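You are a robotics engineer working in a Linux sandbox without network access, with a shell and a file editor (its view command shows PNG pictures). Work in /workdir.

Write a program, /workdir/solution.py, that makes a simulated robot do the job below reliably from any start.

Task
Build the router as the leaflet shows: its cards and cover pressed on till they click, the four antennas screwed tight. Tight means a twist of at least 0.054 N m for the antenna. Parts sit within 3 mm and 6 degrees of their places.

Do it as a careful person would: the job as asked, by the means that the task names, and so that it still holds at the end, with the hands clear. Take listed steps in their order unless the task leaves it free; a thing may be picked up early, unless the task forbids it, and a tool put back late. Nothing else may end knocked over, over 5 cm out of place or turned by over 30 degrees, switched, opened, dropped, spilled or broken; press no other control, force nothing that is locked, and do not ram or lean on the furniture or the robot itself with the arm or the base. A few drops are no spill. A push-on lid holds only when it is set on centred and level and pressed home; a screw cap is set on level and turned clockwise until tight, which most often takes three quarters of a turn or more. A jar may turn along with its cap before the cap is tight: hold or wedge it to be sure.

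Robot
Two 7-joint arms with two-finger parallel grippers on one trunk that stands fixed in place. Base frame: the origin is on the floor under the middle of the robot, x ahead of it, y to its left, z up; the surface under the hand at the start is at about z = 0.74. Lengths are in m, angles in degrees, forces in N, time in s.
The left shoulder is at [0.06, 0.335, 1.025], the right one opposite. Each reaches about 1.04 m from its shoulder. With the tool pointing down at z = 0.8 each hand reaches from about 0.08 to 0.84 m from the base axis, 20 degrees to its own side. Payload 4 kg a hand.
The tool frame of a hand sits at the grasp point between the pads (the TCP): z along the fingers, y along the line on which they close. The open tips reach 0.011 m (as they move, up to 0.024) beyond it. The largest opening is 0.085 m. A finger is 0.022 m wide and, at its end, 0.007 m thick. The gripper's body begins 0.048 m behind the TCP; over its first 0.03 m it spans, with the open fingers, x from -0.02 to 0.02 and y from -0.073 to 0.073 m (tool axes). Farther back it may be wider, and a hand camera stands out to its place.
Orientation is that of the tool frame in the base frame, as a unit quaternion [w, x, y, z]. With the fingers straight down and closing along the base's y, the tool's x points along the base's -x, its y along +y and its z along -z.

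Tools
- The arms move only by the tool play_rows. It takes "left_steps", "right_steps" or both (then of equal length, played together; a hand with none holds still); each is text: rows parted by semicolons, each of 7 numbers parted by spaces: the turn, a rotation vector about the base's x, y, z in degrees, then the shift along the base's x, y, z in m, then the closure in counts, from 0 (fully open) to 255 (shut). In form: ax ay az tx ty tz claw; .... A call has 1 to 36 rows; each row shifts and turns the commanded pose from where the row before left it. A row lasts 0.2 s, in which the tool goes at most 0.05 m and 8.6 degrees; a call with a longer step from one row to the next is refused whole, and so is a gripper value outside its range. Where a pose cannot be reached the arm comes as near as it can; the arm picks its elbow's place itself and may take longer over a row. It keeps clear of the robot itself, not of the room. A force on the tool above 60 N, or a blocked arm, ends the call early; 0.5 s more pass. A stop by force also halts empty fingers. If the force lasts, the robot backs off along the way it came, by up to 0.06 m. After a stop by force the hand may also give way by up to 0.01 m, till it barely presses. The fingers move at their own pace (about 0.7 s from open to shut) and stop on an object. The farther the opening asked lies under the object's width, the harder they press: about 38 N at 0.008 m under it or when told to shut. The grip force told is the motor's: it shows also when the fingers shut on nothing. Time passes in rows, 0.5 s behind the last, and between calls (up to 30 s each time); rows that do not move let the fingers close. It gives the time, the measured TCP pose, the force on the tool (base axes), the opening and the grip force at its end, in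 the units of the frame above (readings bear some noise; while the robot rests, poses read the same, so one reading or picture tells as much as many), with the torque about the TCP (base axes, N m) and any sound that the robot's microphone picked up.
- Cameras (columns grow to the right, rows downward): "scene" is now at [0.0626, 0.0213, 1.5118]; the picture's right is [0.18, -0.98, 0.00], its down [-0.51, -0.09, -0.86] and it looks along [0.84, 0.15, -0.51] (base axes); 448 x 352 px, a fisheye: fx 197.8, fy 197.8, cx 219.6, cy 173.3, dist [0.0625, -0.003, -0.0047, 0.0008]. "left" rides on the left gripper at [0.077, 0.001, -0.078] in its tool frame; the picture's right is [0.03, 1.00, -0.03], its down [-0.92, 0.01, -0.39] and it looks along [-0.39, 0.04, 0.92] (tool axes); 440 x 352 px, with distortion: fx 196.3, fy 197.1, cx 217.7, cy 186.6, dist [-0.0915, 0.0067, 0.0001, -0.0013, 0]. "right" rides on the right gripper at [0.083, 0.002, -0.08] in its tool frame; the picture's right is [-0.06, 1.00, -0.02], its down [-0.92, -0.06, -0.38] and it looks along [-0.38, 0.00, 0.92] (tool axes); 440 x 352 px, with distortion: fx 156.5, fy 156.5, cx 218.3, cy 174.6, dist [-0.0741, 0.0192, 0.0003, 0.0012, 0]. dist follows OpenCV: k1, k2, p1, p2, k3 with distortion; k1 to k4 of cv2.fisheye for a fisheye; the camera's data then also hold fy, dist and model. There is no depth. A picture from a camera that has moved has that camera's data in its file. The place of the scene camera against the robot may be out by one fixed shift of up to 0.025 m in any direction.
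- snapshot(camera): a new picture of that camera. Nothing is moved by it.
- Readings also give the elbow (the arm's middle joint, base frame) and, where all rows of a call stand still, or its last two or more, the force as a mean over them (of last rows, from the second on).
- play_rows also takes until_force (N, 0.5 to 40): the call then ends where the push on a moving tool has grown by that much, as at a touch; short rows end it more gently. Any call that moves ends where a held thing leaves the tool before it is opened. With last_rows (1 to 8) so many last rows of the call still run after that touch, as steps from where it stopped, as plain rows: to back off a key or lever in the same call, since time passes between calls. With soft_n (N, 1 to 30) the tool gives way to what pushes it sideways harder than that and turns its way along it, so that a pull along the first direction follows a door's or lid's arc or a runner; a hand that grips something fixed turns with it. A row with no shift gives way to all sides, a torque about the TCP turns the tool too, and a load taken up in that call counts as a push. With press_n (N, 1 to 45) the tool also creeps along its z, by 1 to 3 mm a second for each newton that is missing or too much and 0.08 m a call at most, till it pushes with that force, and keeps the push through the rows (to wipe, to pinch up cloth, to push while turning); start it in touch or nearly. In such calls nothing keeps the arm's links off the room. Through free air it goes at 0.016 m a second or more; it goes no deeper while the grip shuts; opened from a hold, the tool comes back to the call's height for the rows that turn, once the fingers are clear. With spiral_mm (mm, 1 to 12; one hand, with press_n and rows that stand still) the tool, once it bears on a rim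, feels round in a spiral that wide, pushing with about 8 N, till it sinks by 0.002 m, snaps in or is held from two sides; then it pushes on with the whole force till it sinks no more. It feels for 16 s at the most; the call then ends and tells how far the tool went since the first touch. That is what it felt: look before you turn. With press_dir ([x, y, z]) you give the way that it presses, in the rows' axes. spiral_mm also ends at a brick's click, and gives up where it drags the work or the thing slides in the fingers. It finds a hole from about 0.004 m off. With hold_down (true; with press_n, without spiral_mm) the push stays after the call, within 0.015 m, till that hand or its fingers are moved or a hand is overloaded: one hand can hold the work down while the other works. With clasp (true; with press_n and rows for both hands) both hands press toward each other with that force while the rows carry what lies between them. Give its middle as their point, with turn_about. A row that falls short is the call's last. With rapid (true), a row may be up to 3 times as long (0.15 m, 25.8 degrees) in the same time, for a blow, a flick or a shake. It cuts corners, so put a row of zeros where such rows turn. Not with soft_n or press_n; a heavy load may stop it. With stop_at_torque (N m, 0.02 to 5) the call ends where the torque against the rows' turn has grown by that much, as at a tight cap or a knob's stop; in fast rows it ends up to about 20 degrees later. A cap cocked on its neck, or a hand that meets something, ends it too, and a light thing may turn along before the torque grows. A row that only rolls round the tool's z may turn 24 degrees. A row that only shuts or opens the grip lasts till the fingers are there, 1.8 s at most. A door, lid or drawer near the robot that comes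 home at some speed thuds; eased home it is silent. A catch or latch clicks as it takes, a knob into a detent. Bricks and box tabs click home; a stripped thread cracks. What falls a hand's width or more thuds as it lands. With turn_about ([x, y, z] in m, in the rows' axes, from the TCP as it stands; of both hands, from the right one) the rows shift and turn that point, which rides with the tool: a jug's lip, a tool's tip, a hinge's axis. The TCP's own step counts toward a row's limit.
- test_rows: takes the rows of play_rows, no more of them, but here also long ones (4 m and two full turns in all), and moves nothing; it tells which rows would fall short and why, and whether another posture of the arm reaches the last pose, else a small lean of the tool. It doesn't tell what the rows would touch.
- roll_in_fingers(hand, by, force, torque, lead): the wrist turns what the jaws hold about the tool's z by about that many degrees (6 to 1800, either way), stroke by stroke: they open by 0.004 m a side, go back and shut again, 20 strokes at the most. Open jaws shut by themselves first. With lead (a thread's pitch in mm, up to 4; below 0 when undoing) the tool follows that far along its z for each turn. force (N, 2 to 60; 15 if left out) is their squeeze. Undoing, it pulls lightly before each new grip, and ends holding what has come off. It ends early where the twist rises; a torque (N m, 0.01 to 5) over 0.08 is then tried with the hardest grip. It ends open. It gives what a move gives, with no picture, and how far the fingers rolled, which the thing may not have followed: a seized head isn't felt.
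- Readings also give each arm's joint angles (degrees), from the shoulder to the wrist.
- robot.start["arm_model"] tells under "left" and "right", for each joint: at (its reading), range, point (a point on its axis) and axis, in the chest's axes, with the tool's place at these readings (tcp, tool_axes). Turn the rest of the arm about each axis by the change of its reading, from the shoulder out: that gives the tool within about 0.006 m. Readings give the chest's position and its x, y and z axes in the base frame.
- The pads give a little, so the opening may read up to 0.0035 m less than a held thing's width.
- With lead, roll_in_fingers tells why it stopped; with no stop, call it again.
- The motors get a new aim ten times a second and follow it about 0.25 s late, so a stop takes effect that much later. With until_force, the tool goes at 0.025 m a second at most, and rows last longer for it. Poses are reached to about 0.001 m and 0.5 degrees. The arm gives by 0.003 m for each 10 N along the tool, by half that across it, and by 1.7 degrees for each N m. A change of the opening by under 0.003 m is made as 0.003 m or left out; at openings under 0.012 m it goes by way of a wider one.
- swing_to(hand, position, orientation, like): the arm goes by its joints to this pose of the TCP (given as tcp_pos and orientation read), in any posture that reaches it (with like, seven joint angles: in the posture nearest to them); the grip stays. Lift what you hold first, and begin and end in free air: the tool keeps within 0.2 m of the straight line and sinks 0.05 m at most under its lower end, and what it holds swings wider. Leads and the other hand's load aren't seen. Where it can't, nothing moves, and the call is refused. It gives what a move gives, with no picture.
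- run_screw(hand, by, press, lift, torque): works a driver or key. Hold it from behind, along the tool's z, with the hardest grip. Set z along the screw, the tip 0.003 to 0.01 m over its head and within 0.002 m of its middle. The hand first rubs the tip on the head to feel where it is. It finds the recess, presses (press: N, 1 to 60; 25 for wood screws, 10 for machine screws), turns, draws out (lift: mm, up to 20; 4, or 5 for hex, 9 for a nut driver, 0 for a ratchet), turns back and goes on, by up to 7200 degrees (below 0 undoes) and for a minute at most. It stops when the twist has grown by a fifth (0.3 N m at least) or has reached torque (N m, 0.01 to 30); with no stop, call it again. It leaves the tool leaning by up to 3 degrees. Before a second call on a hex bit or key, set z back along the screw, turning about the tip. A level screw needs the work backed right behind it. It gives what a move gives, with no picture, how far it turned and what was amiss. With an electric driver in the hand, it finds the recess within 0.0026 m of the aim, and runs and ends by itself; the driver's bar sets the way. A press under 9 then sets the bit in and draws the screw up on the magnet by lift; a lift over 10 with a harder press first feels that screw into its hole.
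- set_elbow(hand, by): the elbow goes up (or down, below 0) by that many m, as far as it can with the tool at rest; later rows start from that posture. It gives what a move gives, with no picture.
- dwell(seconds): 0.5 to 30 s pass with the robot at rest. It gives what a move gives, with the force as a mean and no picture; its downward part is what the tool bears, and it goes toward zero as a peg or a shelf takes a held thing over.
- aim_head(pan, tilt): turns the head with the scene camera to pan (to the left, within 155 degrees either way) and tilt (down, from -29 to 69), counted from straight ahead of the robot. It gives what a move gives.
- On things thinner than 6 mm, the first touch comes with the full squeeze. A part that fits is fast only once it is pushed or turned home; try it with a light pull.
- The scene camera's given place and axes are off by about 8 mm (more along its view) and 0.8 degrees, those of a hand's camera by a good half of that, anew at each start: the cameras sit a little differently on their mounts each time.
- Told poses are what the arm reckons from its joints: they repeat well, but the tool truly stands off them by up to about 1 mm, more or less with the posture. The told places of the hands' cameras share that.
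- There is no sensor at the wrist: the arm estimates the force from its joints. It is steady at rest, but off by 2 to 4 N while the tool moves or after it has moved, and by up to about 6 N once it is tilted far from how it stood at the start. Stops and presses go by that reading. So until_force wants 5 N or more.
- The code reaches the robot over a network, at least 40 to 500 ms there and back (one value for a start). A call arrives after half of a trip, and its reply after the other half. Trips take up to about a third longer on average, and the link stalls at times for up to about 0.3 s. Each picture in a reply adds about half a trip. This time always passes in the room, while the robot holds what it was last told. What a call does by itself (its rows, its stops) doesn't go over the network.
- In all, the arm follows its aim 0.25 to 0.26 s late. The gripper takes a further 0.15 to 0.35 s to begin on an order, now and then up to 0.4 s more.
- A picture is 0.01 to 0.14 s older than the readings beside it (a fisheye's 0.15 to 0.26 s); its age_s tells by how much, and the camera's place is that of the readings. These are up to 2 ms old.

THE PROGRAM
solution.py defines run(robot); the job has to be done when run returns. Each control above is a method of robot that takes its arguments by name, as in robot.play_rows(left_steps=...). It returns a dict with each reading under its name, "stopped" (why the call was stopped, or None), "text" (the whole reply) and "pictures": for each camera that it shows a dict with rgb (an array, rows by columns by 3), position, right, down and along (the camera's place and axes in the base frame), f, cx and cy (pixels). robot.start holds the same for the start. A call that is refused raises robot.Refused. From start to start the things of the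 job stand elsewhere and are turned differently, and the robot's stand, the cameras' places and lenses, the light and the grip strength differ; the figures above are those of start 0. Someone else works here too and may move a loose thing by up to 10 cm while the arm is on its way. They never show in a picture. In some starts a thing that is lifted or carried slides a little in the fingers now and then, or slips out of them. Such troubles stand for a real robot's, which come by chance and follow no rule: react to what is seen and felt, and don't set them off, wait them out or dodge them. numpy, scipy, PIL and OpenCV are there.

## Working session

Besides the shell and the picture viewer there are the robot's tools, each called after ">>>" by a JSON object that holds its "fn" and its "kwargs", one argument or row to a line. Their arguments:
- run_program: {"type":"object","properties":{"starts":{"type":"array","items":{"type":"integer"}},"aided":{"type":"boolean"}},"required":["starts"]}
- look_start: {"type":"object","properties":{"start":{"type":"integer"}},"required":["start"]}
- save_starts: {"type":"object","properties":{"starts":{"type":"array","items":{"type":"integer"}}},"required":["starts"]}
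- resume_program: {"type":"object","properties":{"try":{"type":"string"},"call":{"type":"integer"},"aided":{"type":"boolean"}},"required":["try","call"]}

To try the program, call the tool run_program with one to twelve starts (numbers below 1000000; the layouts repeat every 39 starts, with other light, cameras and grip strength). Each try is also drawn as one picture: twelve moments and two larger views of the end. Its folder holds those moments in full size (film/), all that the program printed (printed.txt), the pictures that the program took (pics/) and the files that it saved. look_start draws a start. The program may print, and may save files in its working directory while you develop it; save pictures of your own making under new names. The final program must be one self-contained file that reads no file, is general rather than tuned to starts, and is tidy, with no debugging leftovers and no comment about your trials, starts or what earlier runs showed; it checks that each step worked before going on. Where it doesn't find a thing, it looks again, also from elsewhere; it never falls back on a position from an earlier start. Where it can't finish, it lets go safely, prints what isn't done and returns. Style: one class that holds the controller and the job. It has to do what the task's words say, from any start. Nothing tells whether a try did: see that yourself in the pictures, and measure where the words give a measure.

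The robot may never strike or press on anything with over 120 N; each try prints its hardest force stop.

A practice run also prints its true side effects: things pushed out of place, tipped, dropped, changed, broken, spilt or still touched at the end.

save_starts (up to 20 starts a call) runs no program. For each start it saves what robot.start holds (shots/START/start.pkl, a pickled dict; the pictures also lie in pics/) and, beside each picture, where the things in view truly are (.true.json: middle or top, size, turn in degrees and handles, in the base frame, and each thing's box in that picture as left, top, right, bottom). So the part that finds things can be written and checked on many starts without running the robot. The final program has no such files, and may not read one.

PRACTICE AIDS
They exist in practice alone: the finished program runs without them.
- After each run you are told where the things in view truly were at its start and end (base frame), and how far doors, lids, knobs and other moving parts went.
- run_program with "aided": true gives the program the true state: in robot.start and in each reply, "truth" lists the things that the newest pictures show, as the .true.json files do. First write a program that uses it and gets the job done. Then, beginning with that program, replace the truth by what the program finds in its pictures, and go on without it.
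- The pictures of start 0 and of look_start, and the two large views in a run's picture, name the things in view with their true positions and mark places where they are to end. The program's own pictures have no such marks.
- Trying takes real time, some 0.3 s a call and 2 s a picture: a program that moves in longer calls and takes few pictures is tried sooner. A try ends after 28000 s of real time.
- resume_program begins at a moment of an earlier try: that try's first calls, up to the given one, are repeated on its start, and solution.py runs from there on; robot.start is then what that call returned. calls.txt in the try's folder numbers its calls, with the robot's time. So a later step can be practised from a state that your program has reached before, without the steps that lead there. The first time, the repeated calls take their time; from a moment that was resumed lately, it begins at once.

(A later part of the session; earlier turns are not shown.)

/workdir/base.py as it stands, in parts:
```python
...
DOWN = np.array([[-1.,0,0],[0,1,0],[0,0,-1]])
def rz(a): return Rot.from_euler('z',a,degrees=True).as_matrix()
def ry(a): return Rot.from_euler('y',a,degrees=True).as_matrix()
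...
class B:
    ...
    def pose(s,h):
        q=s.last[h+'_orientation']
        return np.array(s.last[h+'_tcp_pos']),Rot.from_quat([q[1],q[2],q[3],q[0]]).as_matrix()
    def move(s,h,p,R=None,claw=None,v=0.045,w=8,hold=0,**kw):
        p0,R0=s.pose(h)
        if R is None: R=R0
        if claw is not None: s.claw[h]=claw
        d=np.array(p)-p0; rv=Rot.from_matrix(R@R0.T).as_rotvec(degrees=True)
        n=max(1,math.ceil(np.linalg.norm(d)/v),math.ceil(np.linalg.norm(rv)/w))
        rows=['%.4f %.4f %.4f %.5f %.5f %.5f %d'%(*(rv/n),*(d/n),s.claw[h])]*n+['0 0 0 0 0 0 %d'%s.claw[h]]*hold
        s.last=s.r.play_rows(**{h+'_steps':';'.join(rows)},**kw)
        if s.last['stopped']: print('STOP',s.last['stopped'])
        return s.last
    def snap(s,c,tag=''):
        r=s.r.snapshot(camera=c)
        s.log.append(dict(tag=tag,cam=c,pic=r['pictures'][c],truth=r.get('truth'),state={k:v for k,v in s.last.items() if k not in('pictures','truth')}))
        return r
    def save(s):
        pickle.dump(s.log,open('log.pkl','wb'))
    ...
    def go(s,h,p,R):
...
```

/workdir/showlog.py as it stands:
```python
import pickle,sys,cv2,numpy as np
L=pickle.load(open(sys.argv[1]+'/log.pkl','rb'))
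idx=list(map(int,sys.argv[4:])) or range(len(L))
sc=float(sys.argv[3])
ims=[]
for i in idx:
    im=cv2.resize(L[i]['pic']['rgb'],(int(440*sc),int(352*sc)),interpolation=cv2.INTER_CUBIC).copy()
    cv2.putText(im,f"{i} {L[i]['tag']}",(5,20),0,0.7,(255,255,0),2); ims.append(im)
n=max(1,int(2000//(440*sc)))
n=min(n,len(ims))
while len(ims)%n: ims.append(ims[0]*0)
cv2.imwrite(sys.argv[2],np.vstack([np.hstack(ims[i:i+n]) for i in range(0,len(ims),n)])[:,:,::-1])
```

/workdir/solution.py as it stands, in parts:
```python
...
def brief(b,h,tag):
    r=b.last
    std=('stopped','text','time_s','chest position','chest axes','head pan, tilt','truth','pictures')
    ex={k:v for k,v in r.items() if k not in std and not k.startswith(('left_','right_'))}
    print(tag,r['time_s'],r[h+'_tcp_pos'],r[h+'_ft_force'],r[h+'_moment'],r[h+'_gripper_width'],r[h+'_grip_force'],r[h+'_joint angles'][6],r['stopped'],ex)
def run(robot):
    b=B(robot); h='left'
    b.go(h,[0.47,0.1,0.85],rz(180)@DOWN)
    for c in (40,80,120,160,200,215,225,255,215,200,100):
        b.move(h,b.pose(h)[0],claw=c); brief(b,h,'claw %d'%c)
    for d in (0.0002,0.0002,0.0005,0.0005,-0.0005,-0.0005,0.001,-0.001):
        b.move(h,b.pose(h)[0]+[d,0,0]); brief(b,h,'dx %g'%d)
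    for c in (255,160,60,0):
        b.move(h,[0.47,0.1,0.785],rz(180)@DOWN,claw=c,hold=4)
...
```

```bash
cd /workdir && head -42 runs/007_start9/printed.txt | cut -c1-420
```

```text
go [ 29.  34.   0.  98.  -0.  48. -29.] [29.4, 34.5, 0.5, 97.9, -0.6, 47.8, -28.5] [-0.3 -0.3  0.5] [-0.11  0.11 -0.11] 9.6 None
claw 40 10.9 [0.4698, 0.0998, 0.8506] [2.0, -3.1, 1.8] [0.47, 0.35, 0.0] 0.0723 0.0 -28.5 None {"left joints allow a turn about the tool's z of": [260.0, -200.0]}
claw 80 12.4 [0.4698, 0.0998, 0.8506] [2.1, -3.1, 1.8] [0.47, 0.36, 0.0] 0.0585 0.1 -28.5 None {"left joints allow a turn about the tool's z of": [260.0, -200.0]}
claw 120 14.1 [0.4698, 0.0998, 0.8506] [2.1, -3.0, 1.9] [0.46, 0.36, 0.0] 0.0453 0.1 -28.5 None {"left joints allow a turn about the tool's z of": [260.0, -200.0]}
claw 160 15.5 [0.4699, 0.0999, 0.8494] [1.8, -3.1, 1.7] [0.43, 0.3, 0.05] 0.0312 0.1 -28.5 None {"left joints allow a turn about the tool's z of": [260.0, -200.0]}
claw 200 16.9 [0.4699, 0.0999, 0.8494] [1.8, -3.1, 1.8] [0.41, 0.29, 0.05] 0.0183 0.1 -28.5 None {"left joints allow a turn about the tool's z of": [260.0, -200.0]}
claw 215 18.3 [0.4699, 0.0999, 0.8494] [1.9, -3.1, 1.7] [0.43, 0.3, 0.05] 0.0132 0.0 -28.5 None {"left joints allow a turn about the tool's z of": [260.0, -200.0]}
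claw 225 19.8 [0.4699, 0.0999, 0.8494] [1.8, -3.1, 1.7] [0.41, 0.3, 0.04] 0.0105 0.0 -28.5 None {"left joints allow a turn about the tool's z of": [260.0, -200.0]}
claw 255 21.1 [0.4699, 0.0999, 0.8494] [1.9, -3.1, 1.7] [0.43, 0.31, 0.05] 0.0 33.3 -28.5 None {"left joints allow a turn about the tool's z of": [260.0, -200.0]}
claw 215 22.5 [0.4699, 0.0999, 0.8494] [1.8, -3.1, 1.7] [0.42, 0.29, 0.04] 0.0129 0.1 -28.5 None {"left joints allow a turn about the tool's z of": [260.0, -200.0]}
claw 200 23.9 [0.4699, 0.0999, 0.8494] [1.8, -3.2, 1.6] [0.43, 0.29, 0.04] 0.018 0.0 -28.5 None {"left joints allow a turn about the tool's z of": [260.0, -200.0]}
claw 100 25.5 [0.4699, 0.0999, 0.8494] [1.8, -3.1, 1.7] [0.42, 0.29, 0.04] 0.0519 0.1 -28.5 None {"left joints allow a turn about the tool's z of": [260.0, -200.0]}
dx 0.0002 26.4 [0.4699, 0.0999, 0.8494] [1.8, -3.2, 1.7] [0.43, 0.29, 0.04] 0.0519 0.1 -28.5 None {"left joints allow a turn about the tool's z of": [260.0, -200.0]}
dx 0.0002 27.4 [0.4699, 0.0999, 0.8494] [1.8, -3.1, 1.7] [0.42, 0.29, 0.04] 0.0519 0.0 -28.5 None {"left joints allow a turn about the tool's z of": [260.0, -200.0]}
dx 0.0005 28.4 [0.4711, 0.1003, 0.8497] [1.5, -3.2, 0.9] [0.44, 0.24, 0.01] 0.0519 0.1 -28.4 None {"left joints allow a turn about the tool's z of": [260.0, -200.0]}
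dx 0.0005 29.4 [0.4711, 0.1001, 0.8498] [1.5, -3.3, 0.9] [0.45, 0.24, 0.0] 0.0519 0.1 -28.4 None {"left joints allow a turn about the tool's z of": [260.0, -200.0]}
dx -0.0005 30.4 [0.4711, 0.1001, 0.8499] [1.5, -3.3, 0.9] [0.45, 0.25, 0.01] 0.0519 0.0 -28.4 None {"left joints allow a turn about the tool's z of": [260.0, -200.0]}
dx -0.0005 31.4 [0.4711, 0.1001, 0.8499] [1.6, -3.2, 0.9] [0.45, 0.25, 0.01] 0.0519 0.0 -28.4 None {"left joints allow a turn about the tool's z of": [260.0, -200.0]}
dx 0.001 32.4 [0.4711, 0.1001, 0.8499] [1.5, -3.2, 0.9] [0.45, 0.25, 0.01] 0.0519 0.1 -28.4 None {"left joints allow a turn about the tool's z of": [260.0, -200.0]}
dx -0.001 33.3 [0.4711, 0.1001, 0.8499] [1.6, -3.3, 0.8] [0.45, 0.27, 0.0] 0.0519 0.1 -28.4 None {"left joints allow a turn about the tool's z of": [260.0, -200.0]}
STOP stopped in row 12 (left hand): the force on the tool changed by as much as was asked; the commanded pose now lies on the row's line, as far along as the tool got
touch 255 38.5 [0.4694, 0.0997, 0.7767] [0.8, -1.2, 0.0] [0.18, 0.25, 0.26] 0.0 37.7 -28.8 stopped in row 12 (left hand): the force on the tool changed by as much as was asked; the commanded pose now lies on the row's line, as far along as the tool got {"left joints allow a turn about the tool's z of": [260.0, -200.0], 'stopped in row 12 (left hand)': "the force on the tool changed by as much as was asked; the comman
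 dwell 39.8 [0.4696, 0.0996, 0.7768] [1.2, -1.4, -0.5] [0.18, 0.23, 0.27] 0.0 37.5 -28.8 None {}
 up15 40.7 [0.4688, 0.1, 0.792] [2.1, -1.6, 0.1] [0.15, 0.35, 0.05] 0.0 37.9 -28.8 None {"left joints allow a turn about the tool's z of": [260.0, -200.0]}
STOP stopped in row 12 (left hand): the force on the tool changed by as much as was asked; the commanded pose now lies on the row's line, as far along as the tool got
touch 160 45.7 [0.4704, 0.0995, 0.7761] [1.0, -0.8, 1.6] [0.2, 0.32, 0.04] 0.0321 0.4 -28.6 stopped in row 12 (left hand): the force on the tool changed by as much as was asked; the commanded pose now lies on the row's line, as far along as the tool got {"left joints allow a turn about the tool's z of": [260.0, -200.0], 'stopped in row 12 (left hand)': "the force on the tool changed by as much as was asked; the comma
 dwell 47.0 [0.4706, 0.0995, 0.7761] [1.2, -0.9, 1.4] [0.18, 0.32, 0.03] 0.0321 0.0 -28.6 None {}
 up15 48.0 [0.47, 0.1, 0.7913] [1.2, -1.4, -1.6] [0.23, 0.37, 0.08] 0.0321 0.1 -28.6 None {"left joints allow a turn about the tool's z of": [260.0, -200.0]}
STOP stopped in row 18 (left hand): the force on the tool changed by as much as was asked; the commanded pose now lies on the row's line, as far along as the tool got
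touch 60 54.2 [0.4703, 0.0995, 0.7705] [1.5, -0.5, 2.0] [0.04, 0.26, 0.05] 0.0648 0.9 -28.5 stopped in row 18 (left hand): the force on the tool changed by as much as was asked; the commanded pose now lies on the row's line, as far along as the tool got {"left joints allow a turn about the tool's z of": [260.0, -200.0], 'stopped in row 18 (left hand)': "the force on the tool changed by as much as was asked; the comma
 dwell 55.5 [0.4704, 0.0994, 0.7705] [1.5, -0.6, 1.7] [0.04, 0.27, 0.04] 0.0648 0.1 -28.6 None {}
 up15 56.5 [0.4702, 0.0997, 0.7856] [2.4, -1.4, -0.2] [0.09, 0.39, 0.19] 0.0648 0.0 -28.6 None {"left joints allow a turn about the tool's z of": [260.0, -200.0]}
STOP stopped in row 25 (left hand): the force on the tool changed by as much as was asked; the commanded pose now lies on the row's line, as far along as the tool got
touch 0 64.2 [0.4702, 0.1002, 0.7638] [1.9, -0.6, 1.2] [0.12, 0.54, 0.01] 0.0852 1.0 -28.4 stopped in row 25 (left hand): the force on the tool changed by as much as was asked; the commanded pose now lies on the row's line, as far along as the tool got {"left joints allow a turn about the tool's z of": [260.0, -200.0], 'stopped in row 25 (left hand)': "the force on the tool changed by as much as was asked; the comman
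 dwell 65.4 [0.4702, 0.1002, 0.7638] [1.8, -0.3, 0.8] [0.11, 0.54, 0.01] 0.0852 1.1 -28.4 None {}
 up15 66.4 [0.4699, 0.1001, 0.7786] [2.7, -1.9, -2.4] [0.11, 0.41, 0.02] 0.0849 0.0 -28.3 None {"left joints allow a turn about the tool's z of": [260.0, -200.0]}
go [  4.  40.   0.  71.   0.  70. -94.] [4.1, 39.6, 1.4, 70.7, -1.2, 69.7, -92.6] [0.3 0.2 0. ] [-0.16  0.    0.  ] 73.8 None
grip 77.9 [0.6224, 0.2942, 0.8851] [0.9, 1.8, -0.7] [-0.24, 0.19, 0.05] 0.0117 47.0 -92.9 None {"left joints allow a turn about the tool's z of": [310.0, -120.0]}
lift 79.6 [0.6218, 0.2941, 0.9307] [1.8, 0.5, -0.9] [-0.2, 0.42, 0.01] 0.0117 46.8 -92.7 None {"left joints allow a turn about the tool's z of": [300.0, -110.0]}
hover 85.4 [0.6625, 0.1512, 0.9146] [1.9, -0.7, -0.3] [0.06, 0.44, 0.07] 0.0117 47.1 -24.3 None {"left joints allow a turn about the tool's z of": [220.0, -170.0]}
STOP stopped in row 13 (left hand): the force on the tool changed by as much as was asked; the commanded pose now lies on the row's line, as far along as the tool got
touch 89.3 [0.6616, 0.1524, 0.9056] [1.9, -0.7, 1.5] [0.13, 0.42, -0.03] 0.0117 46.6 -24.1 stopped in row 13 (left hand): the force on the tool changed by as much as was asked; the commanded pose now lies on the row's line, as far along as the tool got {"left joints allow a turn about the tool's z of": [220.0, -170.0], 'stopped in row 13 (left hand)': "the force on the tool changed by as much as was asked; the comman
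```

```bash
cd /workdir && sed -n '43,48p' runs/007_start9/printed.txt | cut -c1-400; python3 showlog.py runs/007_start9 v/a.png 1.4 0 1 4
```

```text
spiral 106.7 [0.6646, 0.1524, 0.9058] [-0.7, 2.6, 6.0] [0.09, 0.66, 0.08] 0.0117 46.8 -22.5 None {"left joints allow a turn about the tool's z of": [220.0, -170.0], 'the left tool went since the first touch': [0.003, -0.0001, 0.0002]}
turn 108.5 [0.6646, 0.1524, 0.9056] [-0.5, 2.4, 5.5] [0.08, 0.39, 0.1] 0.0117 46.8 4.1 None {"left joints allow a turn about the tool's z of": [190.0, -200.0]}
turn 110.2 [0.6643, 0.1523, 0.9055] [-1.5, 2.9, 6.0] [-0.05, 0.58, 0.1] 0.0117 46.3 31.7 None {"left joints allow a turn about the tool's z of": [160.0, -230.0]}
turn 112.1 [0.6641, 0.1519, 0.9053] [-2.0, 3.1, 3.6] [-0.15, 0.4, 0.15] 0.0117 46.8 59.5 None {"left joints allow a turn about the tool's z of": [130.0, -260.0]}
turn 113.9 [0.6642, 0.1518, 0.9052] [-1.9, 2.3, 4.4] [-0.01, 0.51, 0.18] 0.0117 46.7 87.4 None {"left joints allow a turn about the tool's z of": [100.0, -290.0]}
turn 115.7 [0.6642, 0.1516, 0.9051] [-2.8, 2.9, 5.6] [-0.04, 0.24, 0.14] 0.0117 46.9 115.4 None {"left joints allow a turn about the tool's z of": [70.0, -320.0]}
```

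View /workdir/v/a.png

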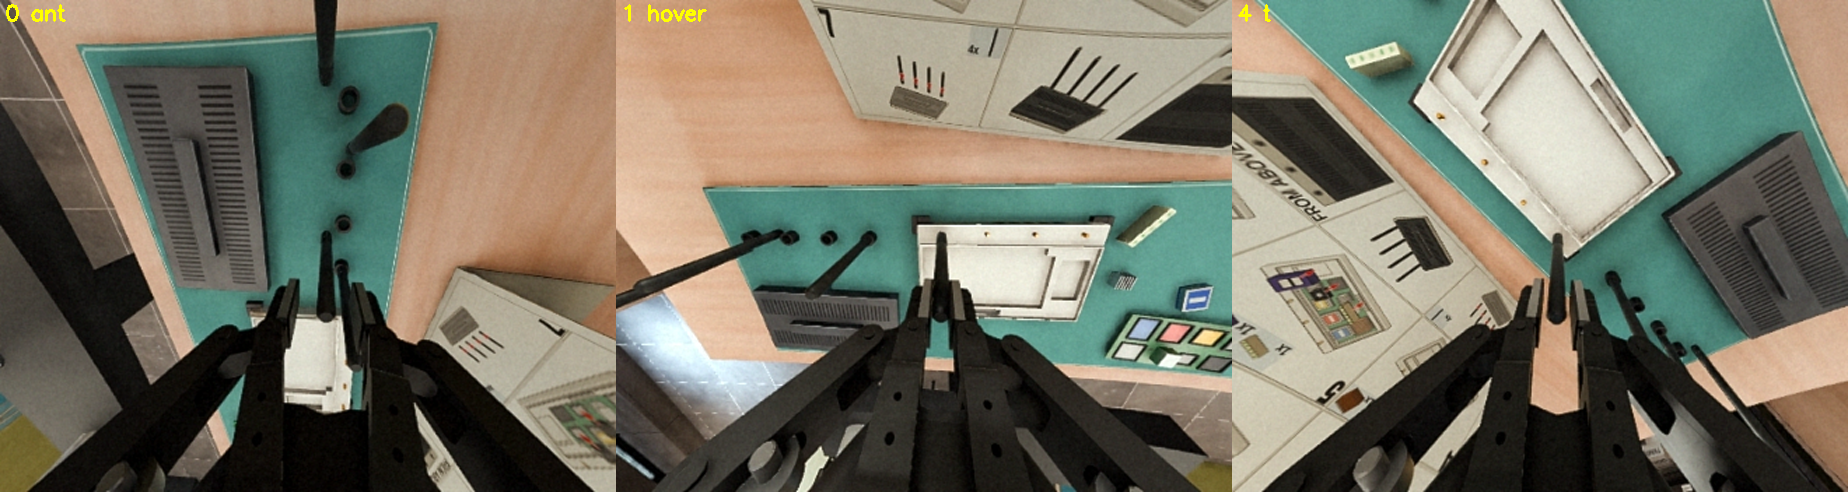

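```bash
cd /workdir
python3 - <<'E'
s=open('/workdir/solution.py').read()
s=s[:s.index('def run(robot)')].replace("not k.startswith(('left_','right_'))","not k.startswith(('left_','right_','left j','right j','stopped'))").replace("r['stopped'],ex","(r['stopped'] or '')[:70],ex").replace("        if s.last['stopped']: print('STOP',s.last['stopped'])\n","")
open('/workdir/base.py','w').write(s)
E
cat base.py > solution.py; cat >> solution.py <<'E'
def run(robot):
    b=B(robot); h='left'
    def ants():
        r=b.snap(h,'t'); print([(t['centre'],t['yaw'],t['tilt']) for t in r['truth'] if t['name'] in('antenna','router shell') and t['centre'][1]<0.2])
    R=rz(-10)@ry(-30)@rz(180)@DOWN
    b.go(h,[0.612,0.294,0.93],R)
    b.move(h,[0.612,0.294,0.93],R,claw=180)
    b.move(h,[0.622,0.294,0.880],R,v=0.01)
    tgt=np.array([0.622,0.294,0.880])
    b.move(h,tgt,R,claw=255,hold=4); brief(b,h,'grip')
    b.move(h,[0.622,0.294,0.93],R,v=0.01); brief(b,h,'lift')
    st=np.array([0.601,0.0598,0])+rz(-87.3)@np.array([-0.0313,0.0681,0])*0.952
    b.move(h,[0.58,0.25,0.93],R,v=0.02)
    b.move(h,st+[0,0,0.93],R,v=0.02)
    b.go(h,st+[0,0,0.92],R)
    for k in range(6):
        pts=[np.array([np.cos(i*2.4+k),np.sin(i*2.4+k),0.7*np.sin(i*1.7)])*0.003*(1-i/8) for i in range(9)]
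        d=np.diff([np.zeros(3)]+pts,axis=0)
        b.last=robot.play_rows(left_steps=';'.join('0 0 0 %.5f %.5f %.5f 255'%tuple(x) for x in d)); print('dither',np.round((b.pose(h)[0]-st-[0,0,0.92])*1000,1))
    b.last=robot.play_rows(left_steps=';'.join(['0 0 0 0 0 -0.001 255']*30),until_force=5); brief(b,h,'touch')
    def rows(a,n,c,dz=0,**kw):
        b.last=robot.play_rows(left_steps=';'.join(['0 0 %.3f 0 0 %.6f %d'%(a/n,dz/n,c)]*n),**kw)
    rows(-45,6,255,-0.0005); brief(b,h,'first'); ants()
    for i in range(14):
        rows(0,1,195); rows(90,11,195); rows(0,1,224); brief(b,h,' shut')
        rows(-90,11,224,-0.0001); brief(b,h,'stroke %d'%i)
        if i in (0,3,8,10,11,12,13): ants()
    rows(0,1,195); brief(b,h,'open');rows(90,11,195); rows(0,1,255); brief(b,h,' shut')
    rows(-90,11,255); brief(b,h,'hard'); ants()
    rows(0,1,195); brief(b,h,'open')
    b.save()
E
```

```text
(no output)
```

>>> {"fn": "run_program", "kwargs": {
  "starts": [9],
  "aided": true
}}

```text
start 9: the program ran to its end; ended at 183 s after 86 calls; force stops 0; side effects: the hand isn't clear of wifi antenna2; picture: runs/008_start9/film.png
truly, at the start (base frame, m): main board middle [0.491, -0.232, 0.767], turned -93.0 degrees; copper heat sink middle [0.501, -0.356, 0.761], turned -129.0 degrees; small heat sink middle [0.601, -0.108, 0.76], turned 89.0 degrees; small heat sink middle [0.708, -0.226, 0.76], turned -41.0 degrees; cooling fan middle [0.598, -0.333, 0.758], turned -67.0 degrees; backup battery middle [0.694, -0.346, 0.761], turned -92.0 degrees; light guide middle [0.682, -0.099, 0.762], turned 151.0 degrees; blue radio card middle [0.578, -0.214, 0.757], turned 109.0 degrees; red radio card middle [0.735, -0.247, 0.757], turned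 -46.0 degrees; yellow radio card middle [0.676, -0.297, 0.757], turned 84.0 degrees; router cover middle [0.482, 0.332, 0.767], turned -89.0 degrees; antenna middle [0.613, 0.45, 0.819], turned -20.0 degrees; antenna middle [0.643, 0.391, 0.819], turned 86.0 degrees; antenna middle [0.622, 0.294, 0.819], turned -77.0 degrees; antenna middle [0.644, 0.253, 0.819], turned -87.0 degrees; teal router board middle [0.563, 0.058, 0.755], turned -87.0 degrees
truly, at the end (base frame, m): main board middle [0.49, -0.232, 0.767], turned -93.0 degrees; copper heat sink middle [0.501, -0.356, 0.761], turned -129.0 degrees; small heat sink middle [0.601, -0.108, 0.76], turned 89.0 degrees; small heat sink middle [0.708, -0.226, 0.76], turned -41.0 degrees; cooling fan middle [0.598, -0.333, 0.758], turned -67.0 degrees; backup battery middle [0.694, -0.346, 0.761], turned -92.0 degrees; light guide middle [0.682, -0.099, 0.762], turned 151.0 degrees; blue radio card middle [0.578, -0.214, 0.757], turned 109.0 degrees; red radio card middle [0.735, -0.247, 0.757], turned -46.0 degrees; yellow radio card middle [0.676, -0.297, 0.757], turned 84.0 degrees; router cover middle [0.482, 0.332, 0.767], turned -89.0 degrees; antenna middle [0.613, 0.45, 0.819], turned -20.0 degrees; antenna middle [0.643, 0.391, 0.819], turned 86.0 degrees; antenna middle [0.664, 0.093, 0.837], turned -99.0 degrees; antenna middle [0.644, 0.253, 0.819], turned -87.0 degrees; router shell middle [0.6, 0.06, 0.765], turned -87.0 degrees
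 [0.6636, 0.0924, 0.8991] [1.9, -0.3, 0.7] [0.09, 0.32, 0.04] 0.0111 5.3 -70.4  {}
stroke 5 98.0 [0.6641, 0.0929, 0.8989] [2.7, -0.6, -4.5] [-0.11, 0.33, -0.1] 0.0117 4.4 30.8  {}
 shut 103.7 [0.664, 0.0922, 0.8992] [0.9, 0.6, -0.2] [-0.07, 0.18, -0.01] 0.0117 4.9 -70.7  {}
stroke 6 106.8 [0.6644, 0.0931, 0.8988] [0.9, 0.0, -2.5] [-0.12, 0.06, 0.16] 0.0117 4.9 30.5  {}
 shut 112.2 [0.6638, 0.0919, 0.8996] [-0.3, -1.6, 0.6] [0.1, 0.07, 0.03] 0.0117 2.1 -69.7  {}
stroke 7 115.3 [0.6638, 0.093, 0.8994] [0.0, 0.3, 0.4] [0.11, 0.28, 0.15] 0.0117 4.1 30.9  {}
 shut 121.0 [0.6637, 0.0925, 0.8997] [1.8, -0.1, 0.9] [-0.1, 0.23, 0.01] 0.0117 3.7 -69.6  {}
stroke 8 124.0 [0.6638, 0.0928, 0.8992] [1.7, -0.8, -1.0] [0.08, 0.46, -0.01] 0.0111 4.4 30.9  {}
[([0.664, 0.092, 0.838], -136.0, 0), ([0.601, 0.059, 0.765], -87.0, 0)]
 shut 130.0 [0.6639, 0.0928, 0.8997] [1.0, 1.5, -0.7] [-0.09, 0.12, -0.28] 0.0111 3.9 -68.9  {}
stroke 9 133.0 [0.6638, 0.0927, 0.8993] [1.1, -2.2, -2.3] [0.27, 0.31, 0.08] 0.0117 4.2 30.7  {}
 shut 138.7 [0.6643, 0.0927, 0.899] [0.2, -1.4, 1.0] [0.09, 0.12, 0.07] 0.0117 4.1 -69.4  {}
stroke 10 141.8 [0.6647, 0.0931, 0.8992] [1.2, -1.4, -3.1] [0.12, 0.15, 0.11] 0.0117 4.1 31.8  {}
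[([0.665, 0.093, 0.838], 52.0, 0), ([0.601, 0.06, 0.765], -87.0, 0)]
 shut 148.1 [0.6642, 0.0925, 0.8997] [1.0, -1.2, 0.4] [0.21, 0.25, 0.07] 0.0117 1.9 -69.5  {}
stroke 11 151.5 [0.6648, 0.0926, 0.901] [1.4, -2.8, 2.9] [0.19, 0.1, 0.13] 0.0117 4.8 31.6  {}
[([0.664, 0.092, 0.837], -3.0, 0), ([0.601, 0.059, 0.765], -87.0, 0)]
 shut 158.5 [0.6647, 0.0929, 0.8999] [0.3, -2.3, -0.1] [0.18, 0.05, 0.05] 0.0117 1.7 -68.9  {}
stroke 12 161.5 [0.6645, 0.0939, 0.8988] [1.4, -1.5, -2.9] [-0.05, 0.4, 0.11] 0.0117 2.7 32.6  {}
[([0.664, 0.093, 0.837], -58.0, 0), ([0.601, 0.06, 0.765], -87.0, 0)]
 shut 168.4 [0.6637, 0.0923, 0.8993] [0.6, 0.3, 1.1] [-0.03, 0.3, 0.0] 0.0117 4.4 -68.3  {}
stroke 13 171.9 [0.6641, 0.0928, 0.8996] [2.6, -1.8, 0.2] [0.2, 0.21, 0.16] 0.0117 6.9 32.1  {}
[([0.665, 0.092, 0.837], -99.0, 0), ([0.601, 0.059, 0.765], -87.0, 0)]
open 173.5 [0.6642, 0.093, 0.8984] [2.0, -1.9, -0.4] [0.24, 0.23, 0.11] 0.0201 0.1 32.1  {}
 shut 178.1 [0.6642, 0.0924, 0.899] [1.4, -1.3, -0.7] [0.08, 0.07, -0.04] 0.0111 46.7 -67.8  {}
hard 181.1 [0.6643, 0.0919, 0.8996] [4.5, -1.6, 0.2] [-0.04, 0.38, 0.18] 0.0111 46.2 32.7  {}
[([0.664, 0.093, 0.837], -99.0, 0), ([0.6, 0.06, 0.765], -87.0, 0)]
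open 182.9 [0.6639, 0.0931, 0.8983] [2.2, -1.5, 1.0] [0.35, 0.43, 0.04] 0.0201 0.1 32.9  {}
```

```bash
cd /workdir; head -36 runs/008_start9/printed.txt | cut -c1-200
```

```text
go [  1.  24.   0. 109. -14.  18.  21.] [2.4, 23.5, 1.5, 109.0, -15.7, 18.4, 22.4] [-0.1 -0.4  0.5] [ 0.05 -0.03  0.04] 7.1 None
grip 12.3 [0.6225, 0.2939, 0.8796] [1.7, 0.5, -0.3] [-0.02, 0.33, 0.0] 0.0111 46.8 24.8  {}
lift 14.3 [0.6215, 0.2938, 0.9303] [0.3, -2.3, -1.9] [0.24, 0.04, 0.08] 0.0111 47.2 22.1  {}
go [ 25.  35.   0.  90.  17.  27. -28.] [24.9, 35.1, 0.3, 90.0, 15.7, 26.7, -26.9] [0.  0.5 0. ] [-0.01  0.23 -0.1 ] 20.7 None
dither [ 0.3 -0.2  0.4]
dither [-0.5 -0.1 -0.1]
dither [-0.1  0.2  0.3]
dither [-0.5  0.2 -0.1]
dither [-0.3 -0.   0.4]
dither [ 0.2 -0.  -0.1]
touch 41.9 [0.6644, 0.093, 0.8999] [2.3, -0.4, 0.8] [0.03, 0.4, 0.08] 0.0111 46.8 -27.5 stopped in row 24 (left hand): the force on the tool changed by as muc {}
first 44.0 [0.6639, 0.0926, 0.8997] [2.3, -0.4, 0.2] [0.31, 0.4, 0.09] 0.0111 46.8 28.5  {}
[([0.664, 0.092, 0.84], -122.0, 0), ([0.6, 0.059, 0.765], -87.0, 0)]
 shut 50.0 [0.6639, 0.0924, 0.8994] [0.0, -1.1, 0.4] [0.12, 0.12, -0.09] 0.0117 4.8 -71.0  {}
stroke 0 53.0 [0.6645, 0.0935, 0.899] [0.0, -1.3, -4.1] [0.13, -0.01, 0.07] 0.0111 4.4 30.0  {}
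[([0.664, 0.093, 0.84], 155.0, 0), ([0.601, 0.06, 0.765], -87.0, 0)]
 shut 59.2 [0.6637, 0.0924, 0.8991] [0.4, 0.8, -0.6] [-0.02, 0.14, -0.08] 0.0117 5.4 -71.4  {}
stroke 1 62.1 [0.6641, 0.0935, 0.8993] [1.5, 0.7, -4.0] [-0.22, 0.36, -0.03] 0.0117 5.7 29.1  {}
 shut 68.1 [0.6647, 0.0923, 0.8994] [1.6, -1.3, -0.7] [0.06, 0.19, -0.01] 0.0117 5.1 -70.0  {}
stroke 2 71.1 [0.664, 0.0929, 0.899] [1.2, -1.0, -2.7] [0.18, 0.11, 0.1] 0.0117 4.5 29.4  {}
 shut 76.8 [0.664, 0.0923, 0.8994] [2.3, -0.4, 0.2] [0.08, 0.34, -0.05] 0.0117 4.5 -70.8  {}
stroke 3 79.8 [0.6642, 0.0929, 0.8989] [0.7, -1.0, -2.6] [-0.06, 0.2, 0.1] 0.0111 4.5 30.4  {}
[([0.664, 0.092, 0.839], -102.0, 0), ([0.601, 0.059, 0.765], -87.0, 0)]
 shut 86.1 [0.6643, 0.0927, 0.8992] [1.3, -1.0, -1.6] [0.12, 0.12, -0.06] 0.0111 4.7 -70.9  {}
stroke 4 89.2 [0.6641, 0.0932, 0.8989] [1.7, -1.5, -2.0] [-0.01, 0.27, 0.06] 0.0111 4.3 30.0  {}
 shut 95.0 [0.6636, 0.0924, 0.8991] [1.9, -0.3, 0.7] [0.09, 0.32, 0.04] 0.0111 5.3 -70.4  {}
stroke 5 98.0 [0.6641, 0.0929, 0.8989] [2.7, -0.6, -4.5] [-0.11, 0.33, -0.1] 0.0117 4.4 30.8  {}
 shut 103.7 [0.664, 0.0922, 0.8992] [0.9, 0.6, -0.2] [-0.07, 0.18, -0.01] 0.0117 4.9 -70.7  {}
stroke 6 106.8 [0.6644, 0.0931, 0.8988] [0.9, 0.0, -2.5] [-0.12, 0.06, 0.16] 0.0117 4.9 30.5  {}
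 shut 112.2 [0.6638, 0.0919, 0.8996] [-0.3, -1.6, 0.6] [0.1, 0.07, 0.03] 0.0117 2.1 -69.7  {}
stroke 7 115.3 [0.6638, 0.093, 0.8994] [0.0, 0.3, 0.4] [0.11, 0.28, 0.15] 0.0117 4.1 30.9  {}
 shut 121.0 [0.6637, 0.0925, 0.8997] [1.8, -0.1, 0.9] [-0.1, 0.23, 0.01] 0.0117 3.7 -69.6  {}
stroke 8 124.0 [0.6638, 0.0928, 0.8992] [1.7, -0.8, -1.0] [0.08, 0.46, -0.01] 0.0111 4.4 30.9  {}
[([0.664, 0.092, 0.838], -136.0, 0), ([0.601, 0.059, 0.765], -87.0, 0)]
 shut 130.0 [0.6639, 0.0928, 0.8997] [1.0, 1.5, -0.7] [-0.09, 0.12, -0.28] 0.0111 3.9 -68.9  {}
stroke 9 133.0 [0.6638, 0.0927, 0.8993] [1.1, -2.2, -2.3] [0.27, 0.31, 0.08] 0.0117 4.2 30.7  {}
```

```bash
cd /workdir && ls -la . runs src v | head -120 && cat base.py
```

```text
.:
total 112
drwxr-xr-x  8 agent agent  4096 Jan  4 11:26 .
drwxr-xr-x 22 root  root   4096 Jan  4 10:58 ..
-rw-r--r--  1 agent agent  1230 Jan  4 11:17 ba.py
-rw-r--r--  1 agent agent  4493 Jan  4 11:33 base.py
-rw-r--r--  1 agent agent 10685 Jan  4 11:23 fit0.py
-rw-r--r--  1 agent agent   965 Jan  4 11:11 geo.py
-rw-r--r--  1 agent agent  1047 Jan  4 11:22 m1.py
-rw-r--r--  1 agent agent   658 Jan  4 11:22 m2.py
-rw-r--r--  1 agent agent  2288 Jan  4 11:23 m3.py
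-rw-r--r--  1 agent agent  2204 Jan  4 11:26 m4.py
-rw-r--r--  1 agent agent   289 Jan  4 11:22 m9.pkl
-rw-r--r--  1 agent agent   483 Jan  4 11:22 m9b.pkl
-rw-r--r--  1 agent agent  1292 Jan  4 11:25 m9c.pkl
-rw-r--r--  1 agent agent  1292 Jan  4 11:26 m9d.pkl
-rw-r--r--  1 agent agent   346 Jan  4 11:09 mont.py
drwxr-xr-x  2 agent agent  4096 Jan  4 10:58 pics
drwxr-xr-x  9 agent agent  4096 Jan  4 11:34 runs
drwxr-xr-x 22 agent agent  4096 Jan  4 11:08 shots
-rw-r--r--  1 agent agent   545 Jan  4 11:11 showlog.py
-rw-r--r--  1 agent agent  6216 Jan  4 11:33 solution.py
drwxr-xr-x  2 agent agent  4096 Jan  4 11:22 src
drwxr-xr-x  3 agent agent  4096 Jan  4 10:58 start0
drwxr-xr-x  2 agent agent  4096 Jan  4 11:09 v

runs:
total 36
drwxr-xr-x 9 agent agent 4096 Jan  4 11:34 .
drwxr-xr-x 8 agent agent 4096 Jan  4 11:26 ..
drwxr-xr-x 3 agent agent 4096 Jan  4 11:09 002_start0
drwxr-xr-x 4 agent agent 4096 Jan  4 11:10 003_start5
drwxr-xr-x 4 agent agent 4096 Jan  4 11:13 004_start5
drwxr-xr-x 4 agent agent 4096 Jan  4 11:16 005_start9
drwxr-xr-x 4 agent agent 4096 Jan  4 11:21 006_start9
drwxr-xr-x 4 agent agent 4096 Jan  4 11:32 007_start9
drwxr-xr-x 4 agent agent 4096 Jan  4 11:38 008_start9

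src:
total 8
drwxr-xr-x 2 agent agent 4096 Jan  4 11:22 .
drwxr-xr-x 8 agent agent 4096 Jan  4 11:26 ..

v:
total 4216
drwxr-xr-x 2 agent agent    4096 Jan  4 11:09 .
drwxr-xr-x 8 agent agent    4096 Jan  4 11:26 ..
-rw-r--r-- 1 agent agent 1435399 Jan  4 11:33 a.png
-rw-r--r-- 1 agent agent 2868253 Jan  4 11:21 b.png
import numpy as np, pickle, os, math
from scipy.spatial.transform import Rotation as Rot
DOWN = np.array([[-1.,0,0],[0,1,0],[0,0,-1]])
def rz(a): return Rot.from_euler('z',a,degrees=True).as_matrix()
def ry(a): return Rot.from_euler('y',a,degrees=True).as_matrix()
def rx(a): return Rot.from_euler('x',a,degrees=True).as_matrix()
class B:
    def __init__(s,robot):
        s.r=robot; s.last=robot.start; s.claw={'left':0,'right':0}; s.log=[]
    def pose(s,h):
        q=s.last[h+'_orientation']
        return np.array(s.last[h+'_tcp_pos']),Rot.from_quat([q[1],q[2],q[3],q[0]]).as_matrix()
    def move(s,h,p,R=None,claw=None,v=0.045,w=8,hold=0,**kw):
        p0,R0=s.pose(h)
        if R is None: R=R0
        if claw is not None: s.claw[h]=claw
        d=np.array(p)-p0; rv=Rot.from_matrix(R@R0.T).as_rotvec(degrees=True)
        n=max(1,math.ceil(np.linalg.norm(d)/v),math.ceil(np.linalg.norm(rv)/w))
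        rows=['%.4f %.4f %.4f %.5f %.5f %.5f %d'%(*(rv/n),*(d/n),s.claw[h])]*n+['0 0 0 0 0 0 %d'%s.claw[h]]*hold
        s.last=s.r.play_rows(**{h+'_steps':';'.join(rows)},**kw)
        return s.last
    def snap(s,c,tag=''):
        r=s.r.snapshot(camera=c)
        s.log.append(dict(tag=tag,cam=c,pic=r['pictures'][c],truth=r.get('truth'),state={k:v for k,v in s.last.items() if k not in('pictures','truth')}))
        return r
    def save(s):
        pickle.dump(s.log,open('log.pkl','wb'))
    def mount(s,h):
        st=s.r.start; q=st[h+'_orientation']; R=Rot.from_quat([q[1],q[2],q[3],q[0]]).as_matrix(); pic=st['pictures'][h]
        return R.T@(pic['position']-np.array(st[h+'_tcp_pos'])), R.T@np.array([pic['right'],pic['down'],pic['along']]).T
    def lookat(s,h,pt,dist,R,tag=''):
        c,M=s.mount(h)
        p=np.array(pt)-R@M[:,2]*dist-R@c
        s.move(h,p,R); return s.snap(h,tag)
    def fk(s,h,q):
        m=s.r.start['arm_model'][h]; R=np.eye(3); t=np.array(s.r.start['chest position'],float); A=[];P=[]
        for a,p,d in zip(m['axis'],m['point'],np.radians(np.array(q)-m['at'])):
            a=np.array(a)/np.linalg.norm(a); p=np.array(p)
            A.append(R@a);P.append(R@p+t)
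            Q=Rot.from_rotvec(a*d).as_matrix(); t=t+R@(p-Q@p); R=R@Q
        x=R@np.array(m['tcp'])+t; A=np.array(A);P=np.array(P)
        return x,R@np.array(m['tool_axes']).T,np.vstack([np.cross(A,x-P).T,A.T]),P
    def ik(s,h,p,R,j3=0):
        best=None
        sg=-1 if h=='left' else 1
        az=np.degrees(np.arctan2(p[1]+sg*0.33,p[0]-0.06))
        lim=np.array(s.r.start['arm_model'][h]['range'])
        q=np.array([sg*az,50,j3,70,0,60 if R[2,2]<-0.6 else -30,0.])
        x,Q,J,_=s.fk(h,q)
        e=Rot.from_matrix(Q.T@R).as_rotvec(degrees=True); q[6]=e[2]*np.sign(J[3:,6]@Q[:,2])
        for i in range(60):
            x,Q,J,_=s.fk(h,q)
            e=np.r_[p-x,0.3*Rot.from_matrix(R@Q.T).as_rotvec()]; J[3:]*=0.3; J[:,2]=0
            if np.linalg.norm(e)<1e-4: break
            d=np.degrees(J.T@np.linalg.solve(J@J.T+(1e-4+0.05*e@e)*np.eye(6),e)); d*=min(1,20/abs(d).max())
            q+=d; q[:6]=np.clip(q[:6],lim[:6,0]+6,lim[:6,1]-2)
        q[6]=(q[6]+180)%360-180
        return q,np.linalg.norm(e)
    def go(s,h,p,R):
        q,e=s.ik(h,np.array(p),R)
        if e>2e-3: print('unreachable',p,e); return False
        x=Rot.from_matrix(R).as_quat()
        q[6]=np.clip(q[6],-170,170)
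        try:
            s.last=s.r.swing_to(hand=h,position=[float(v) for v in p],orientation=[float(x[3]),*map(float,x[:3])],like=[float(v) for v in q])
        except s.r.Refused as ex:
            print('refused',ex); return False
        p1,R1=s.pose(h)
        print('go',np.round(q),s.last[h+'_joint angles'],np.round((p1-p)*1000,1),np.round(Rot.from_matrix(R1@R.T).as_rotvec(degrees=True),2),s.last['time_s'],s.last['stopped'])
        return True
    def view(s,h,pt,dist,yaw,tilt,tag=''):
        R=rz(yaw)@ry(tilt)@DOWN
        c,M=s.mount(h)
        d=M@np.array([0,-0.15,1]); d/=np.linalg.norm(d)
        p=np.array(pt)-R@d*dist-R@c
        if s.go(h,p,R):
            s.last=s.r.dwell(seconds=0.5)
            return s.snap(h,tag)
def brief(b,h,tag):
    r=b.last
    std=('stopped','text','time_s','chest position','chest axes','head pan, tilt','truth','pictures')
    ex={k:v for k,v in r.items() if k not in std and not k.startswith(('left_','right_','left j','right j','stopped'))}
    print(tag,r['time_s'],r[h+'_tcp_pos'],r[h+'_ft_force'],r[h+'_moment'],r[h+'_gripper_width'],r[h+'_grip_force'],r[h+'_joint angles'][6],(r['stopped'] or '')[:70],ex)
```

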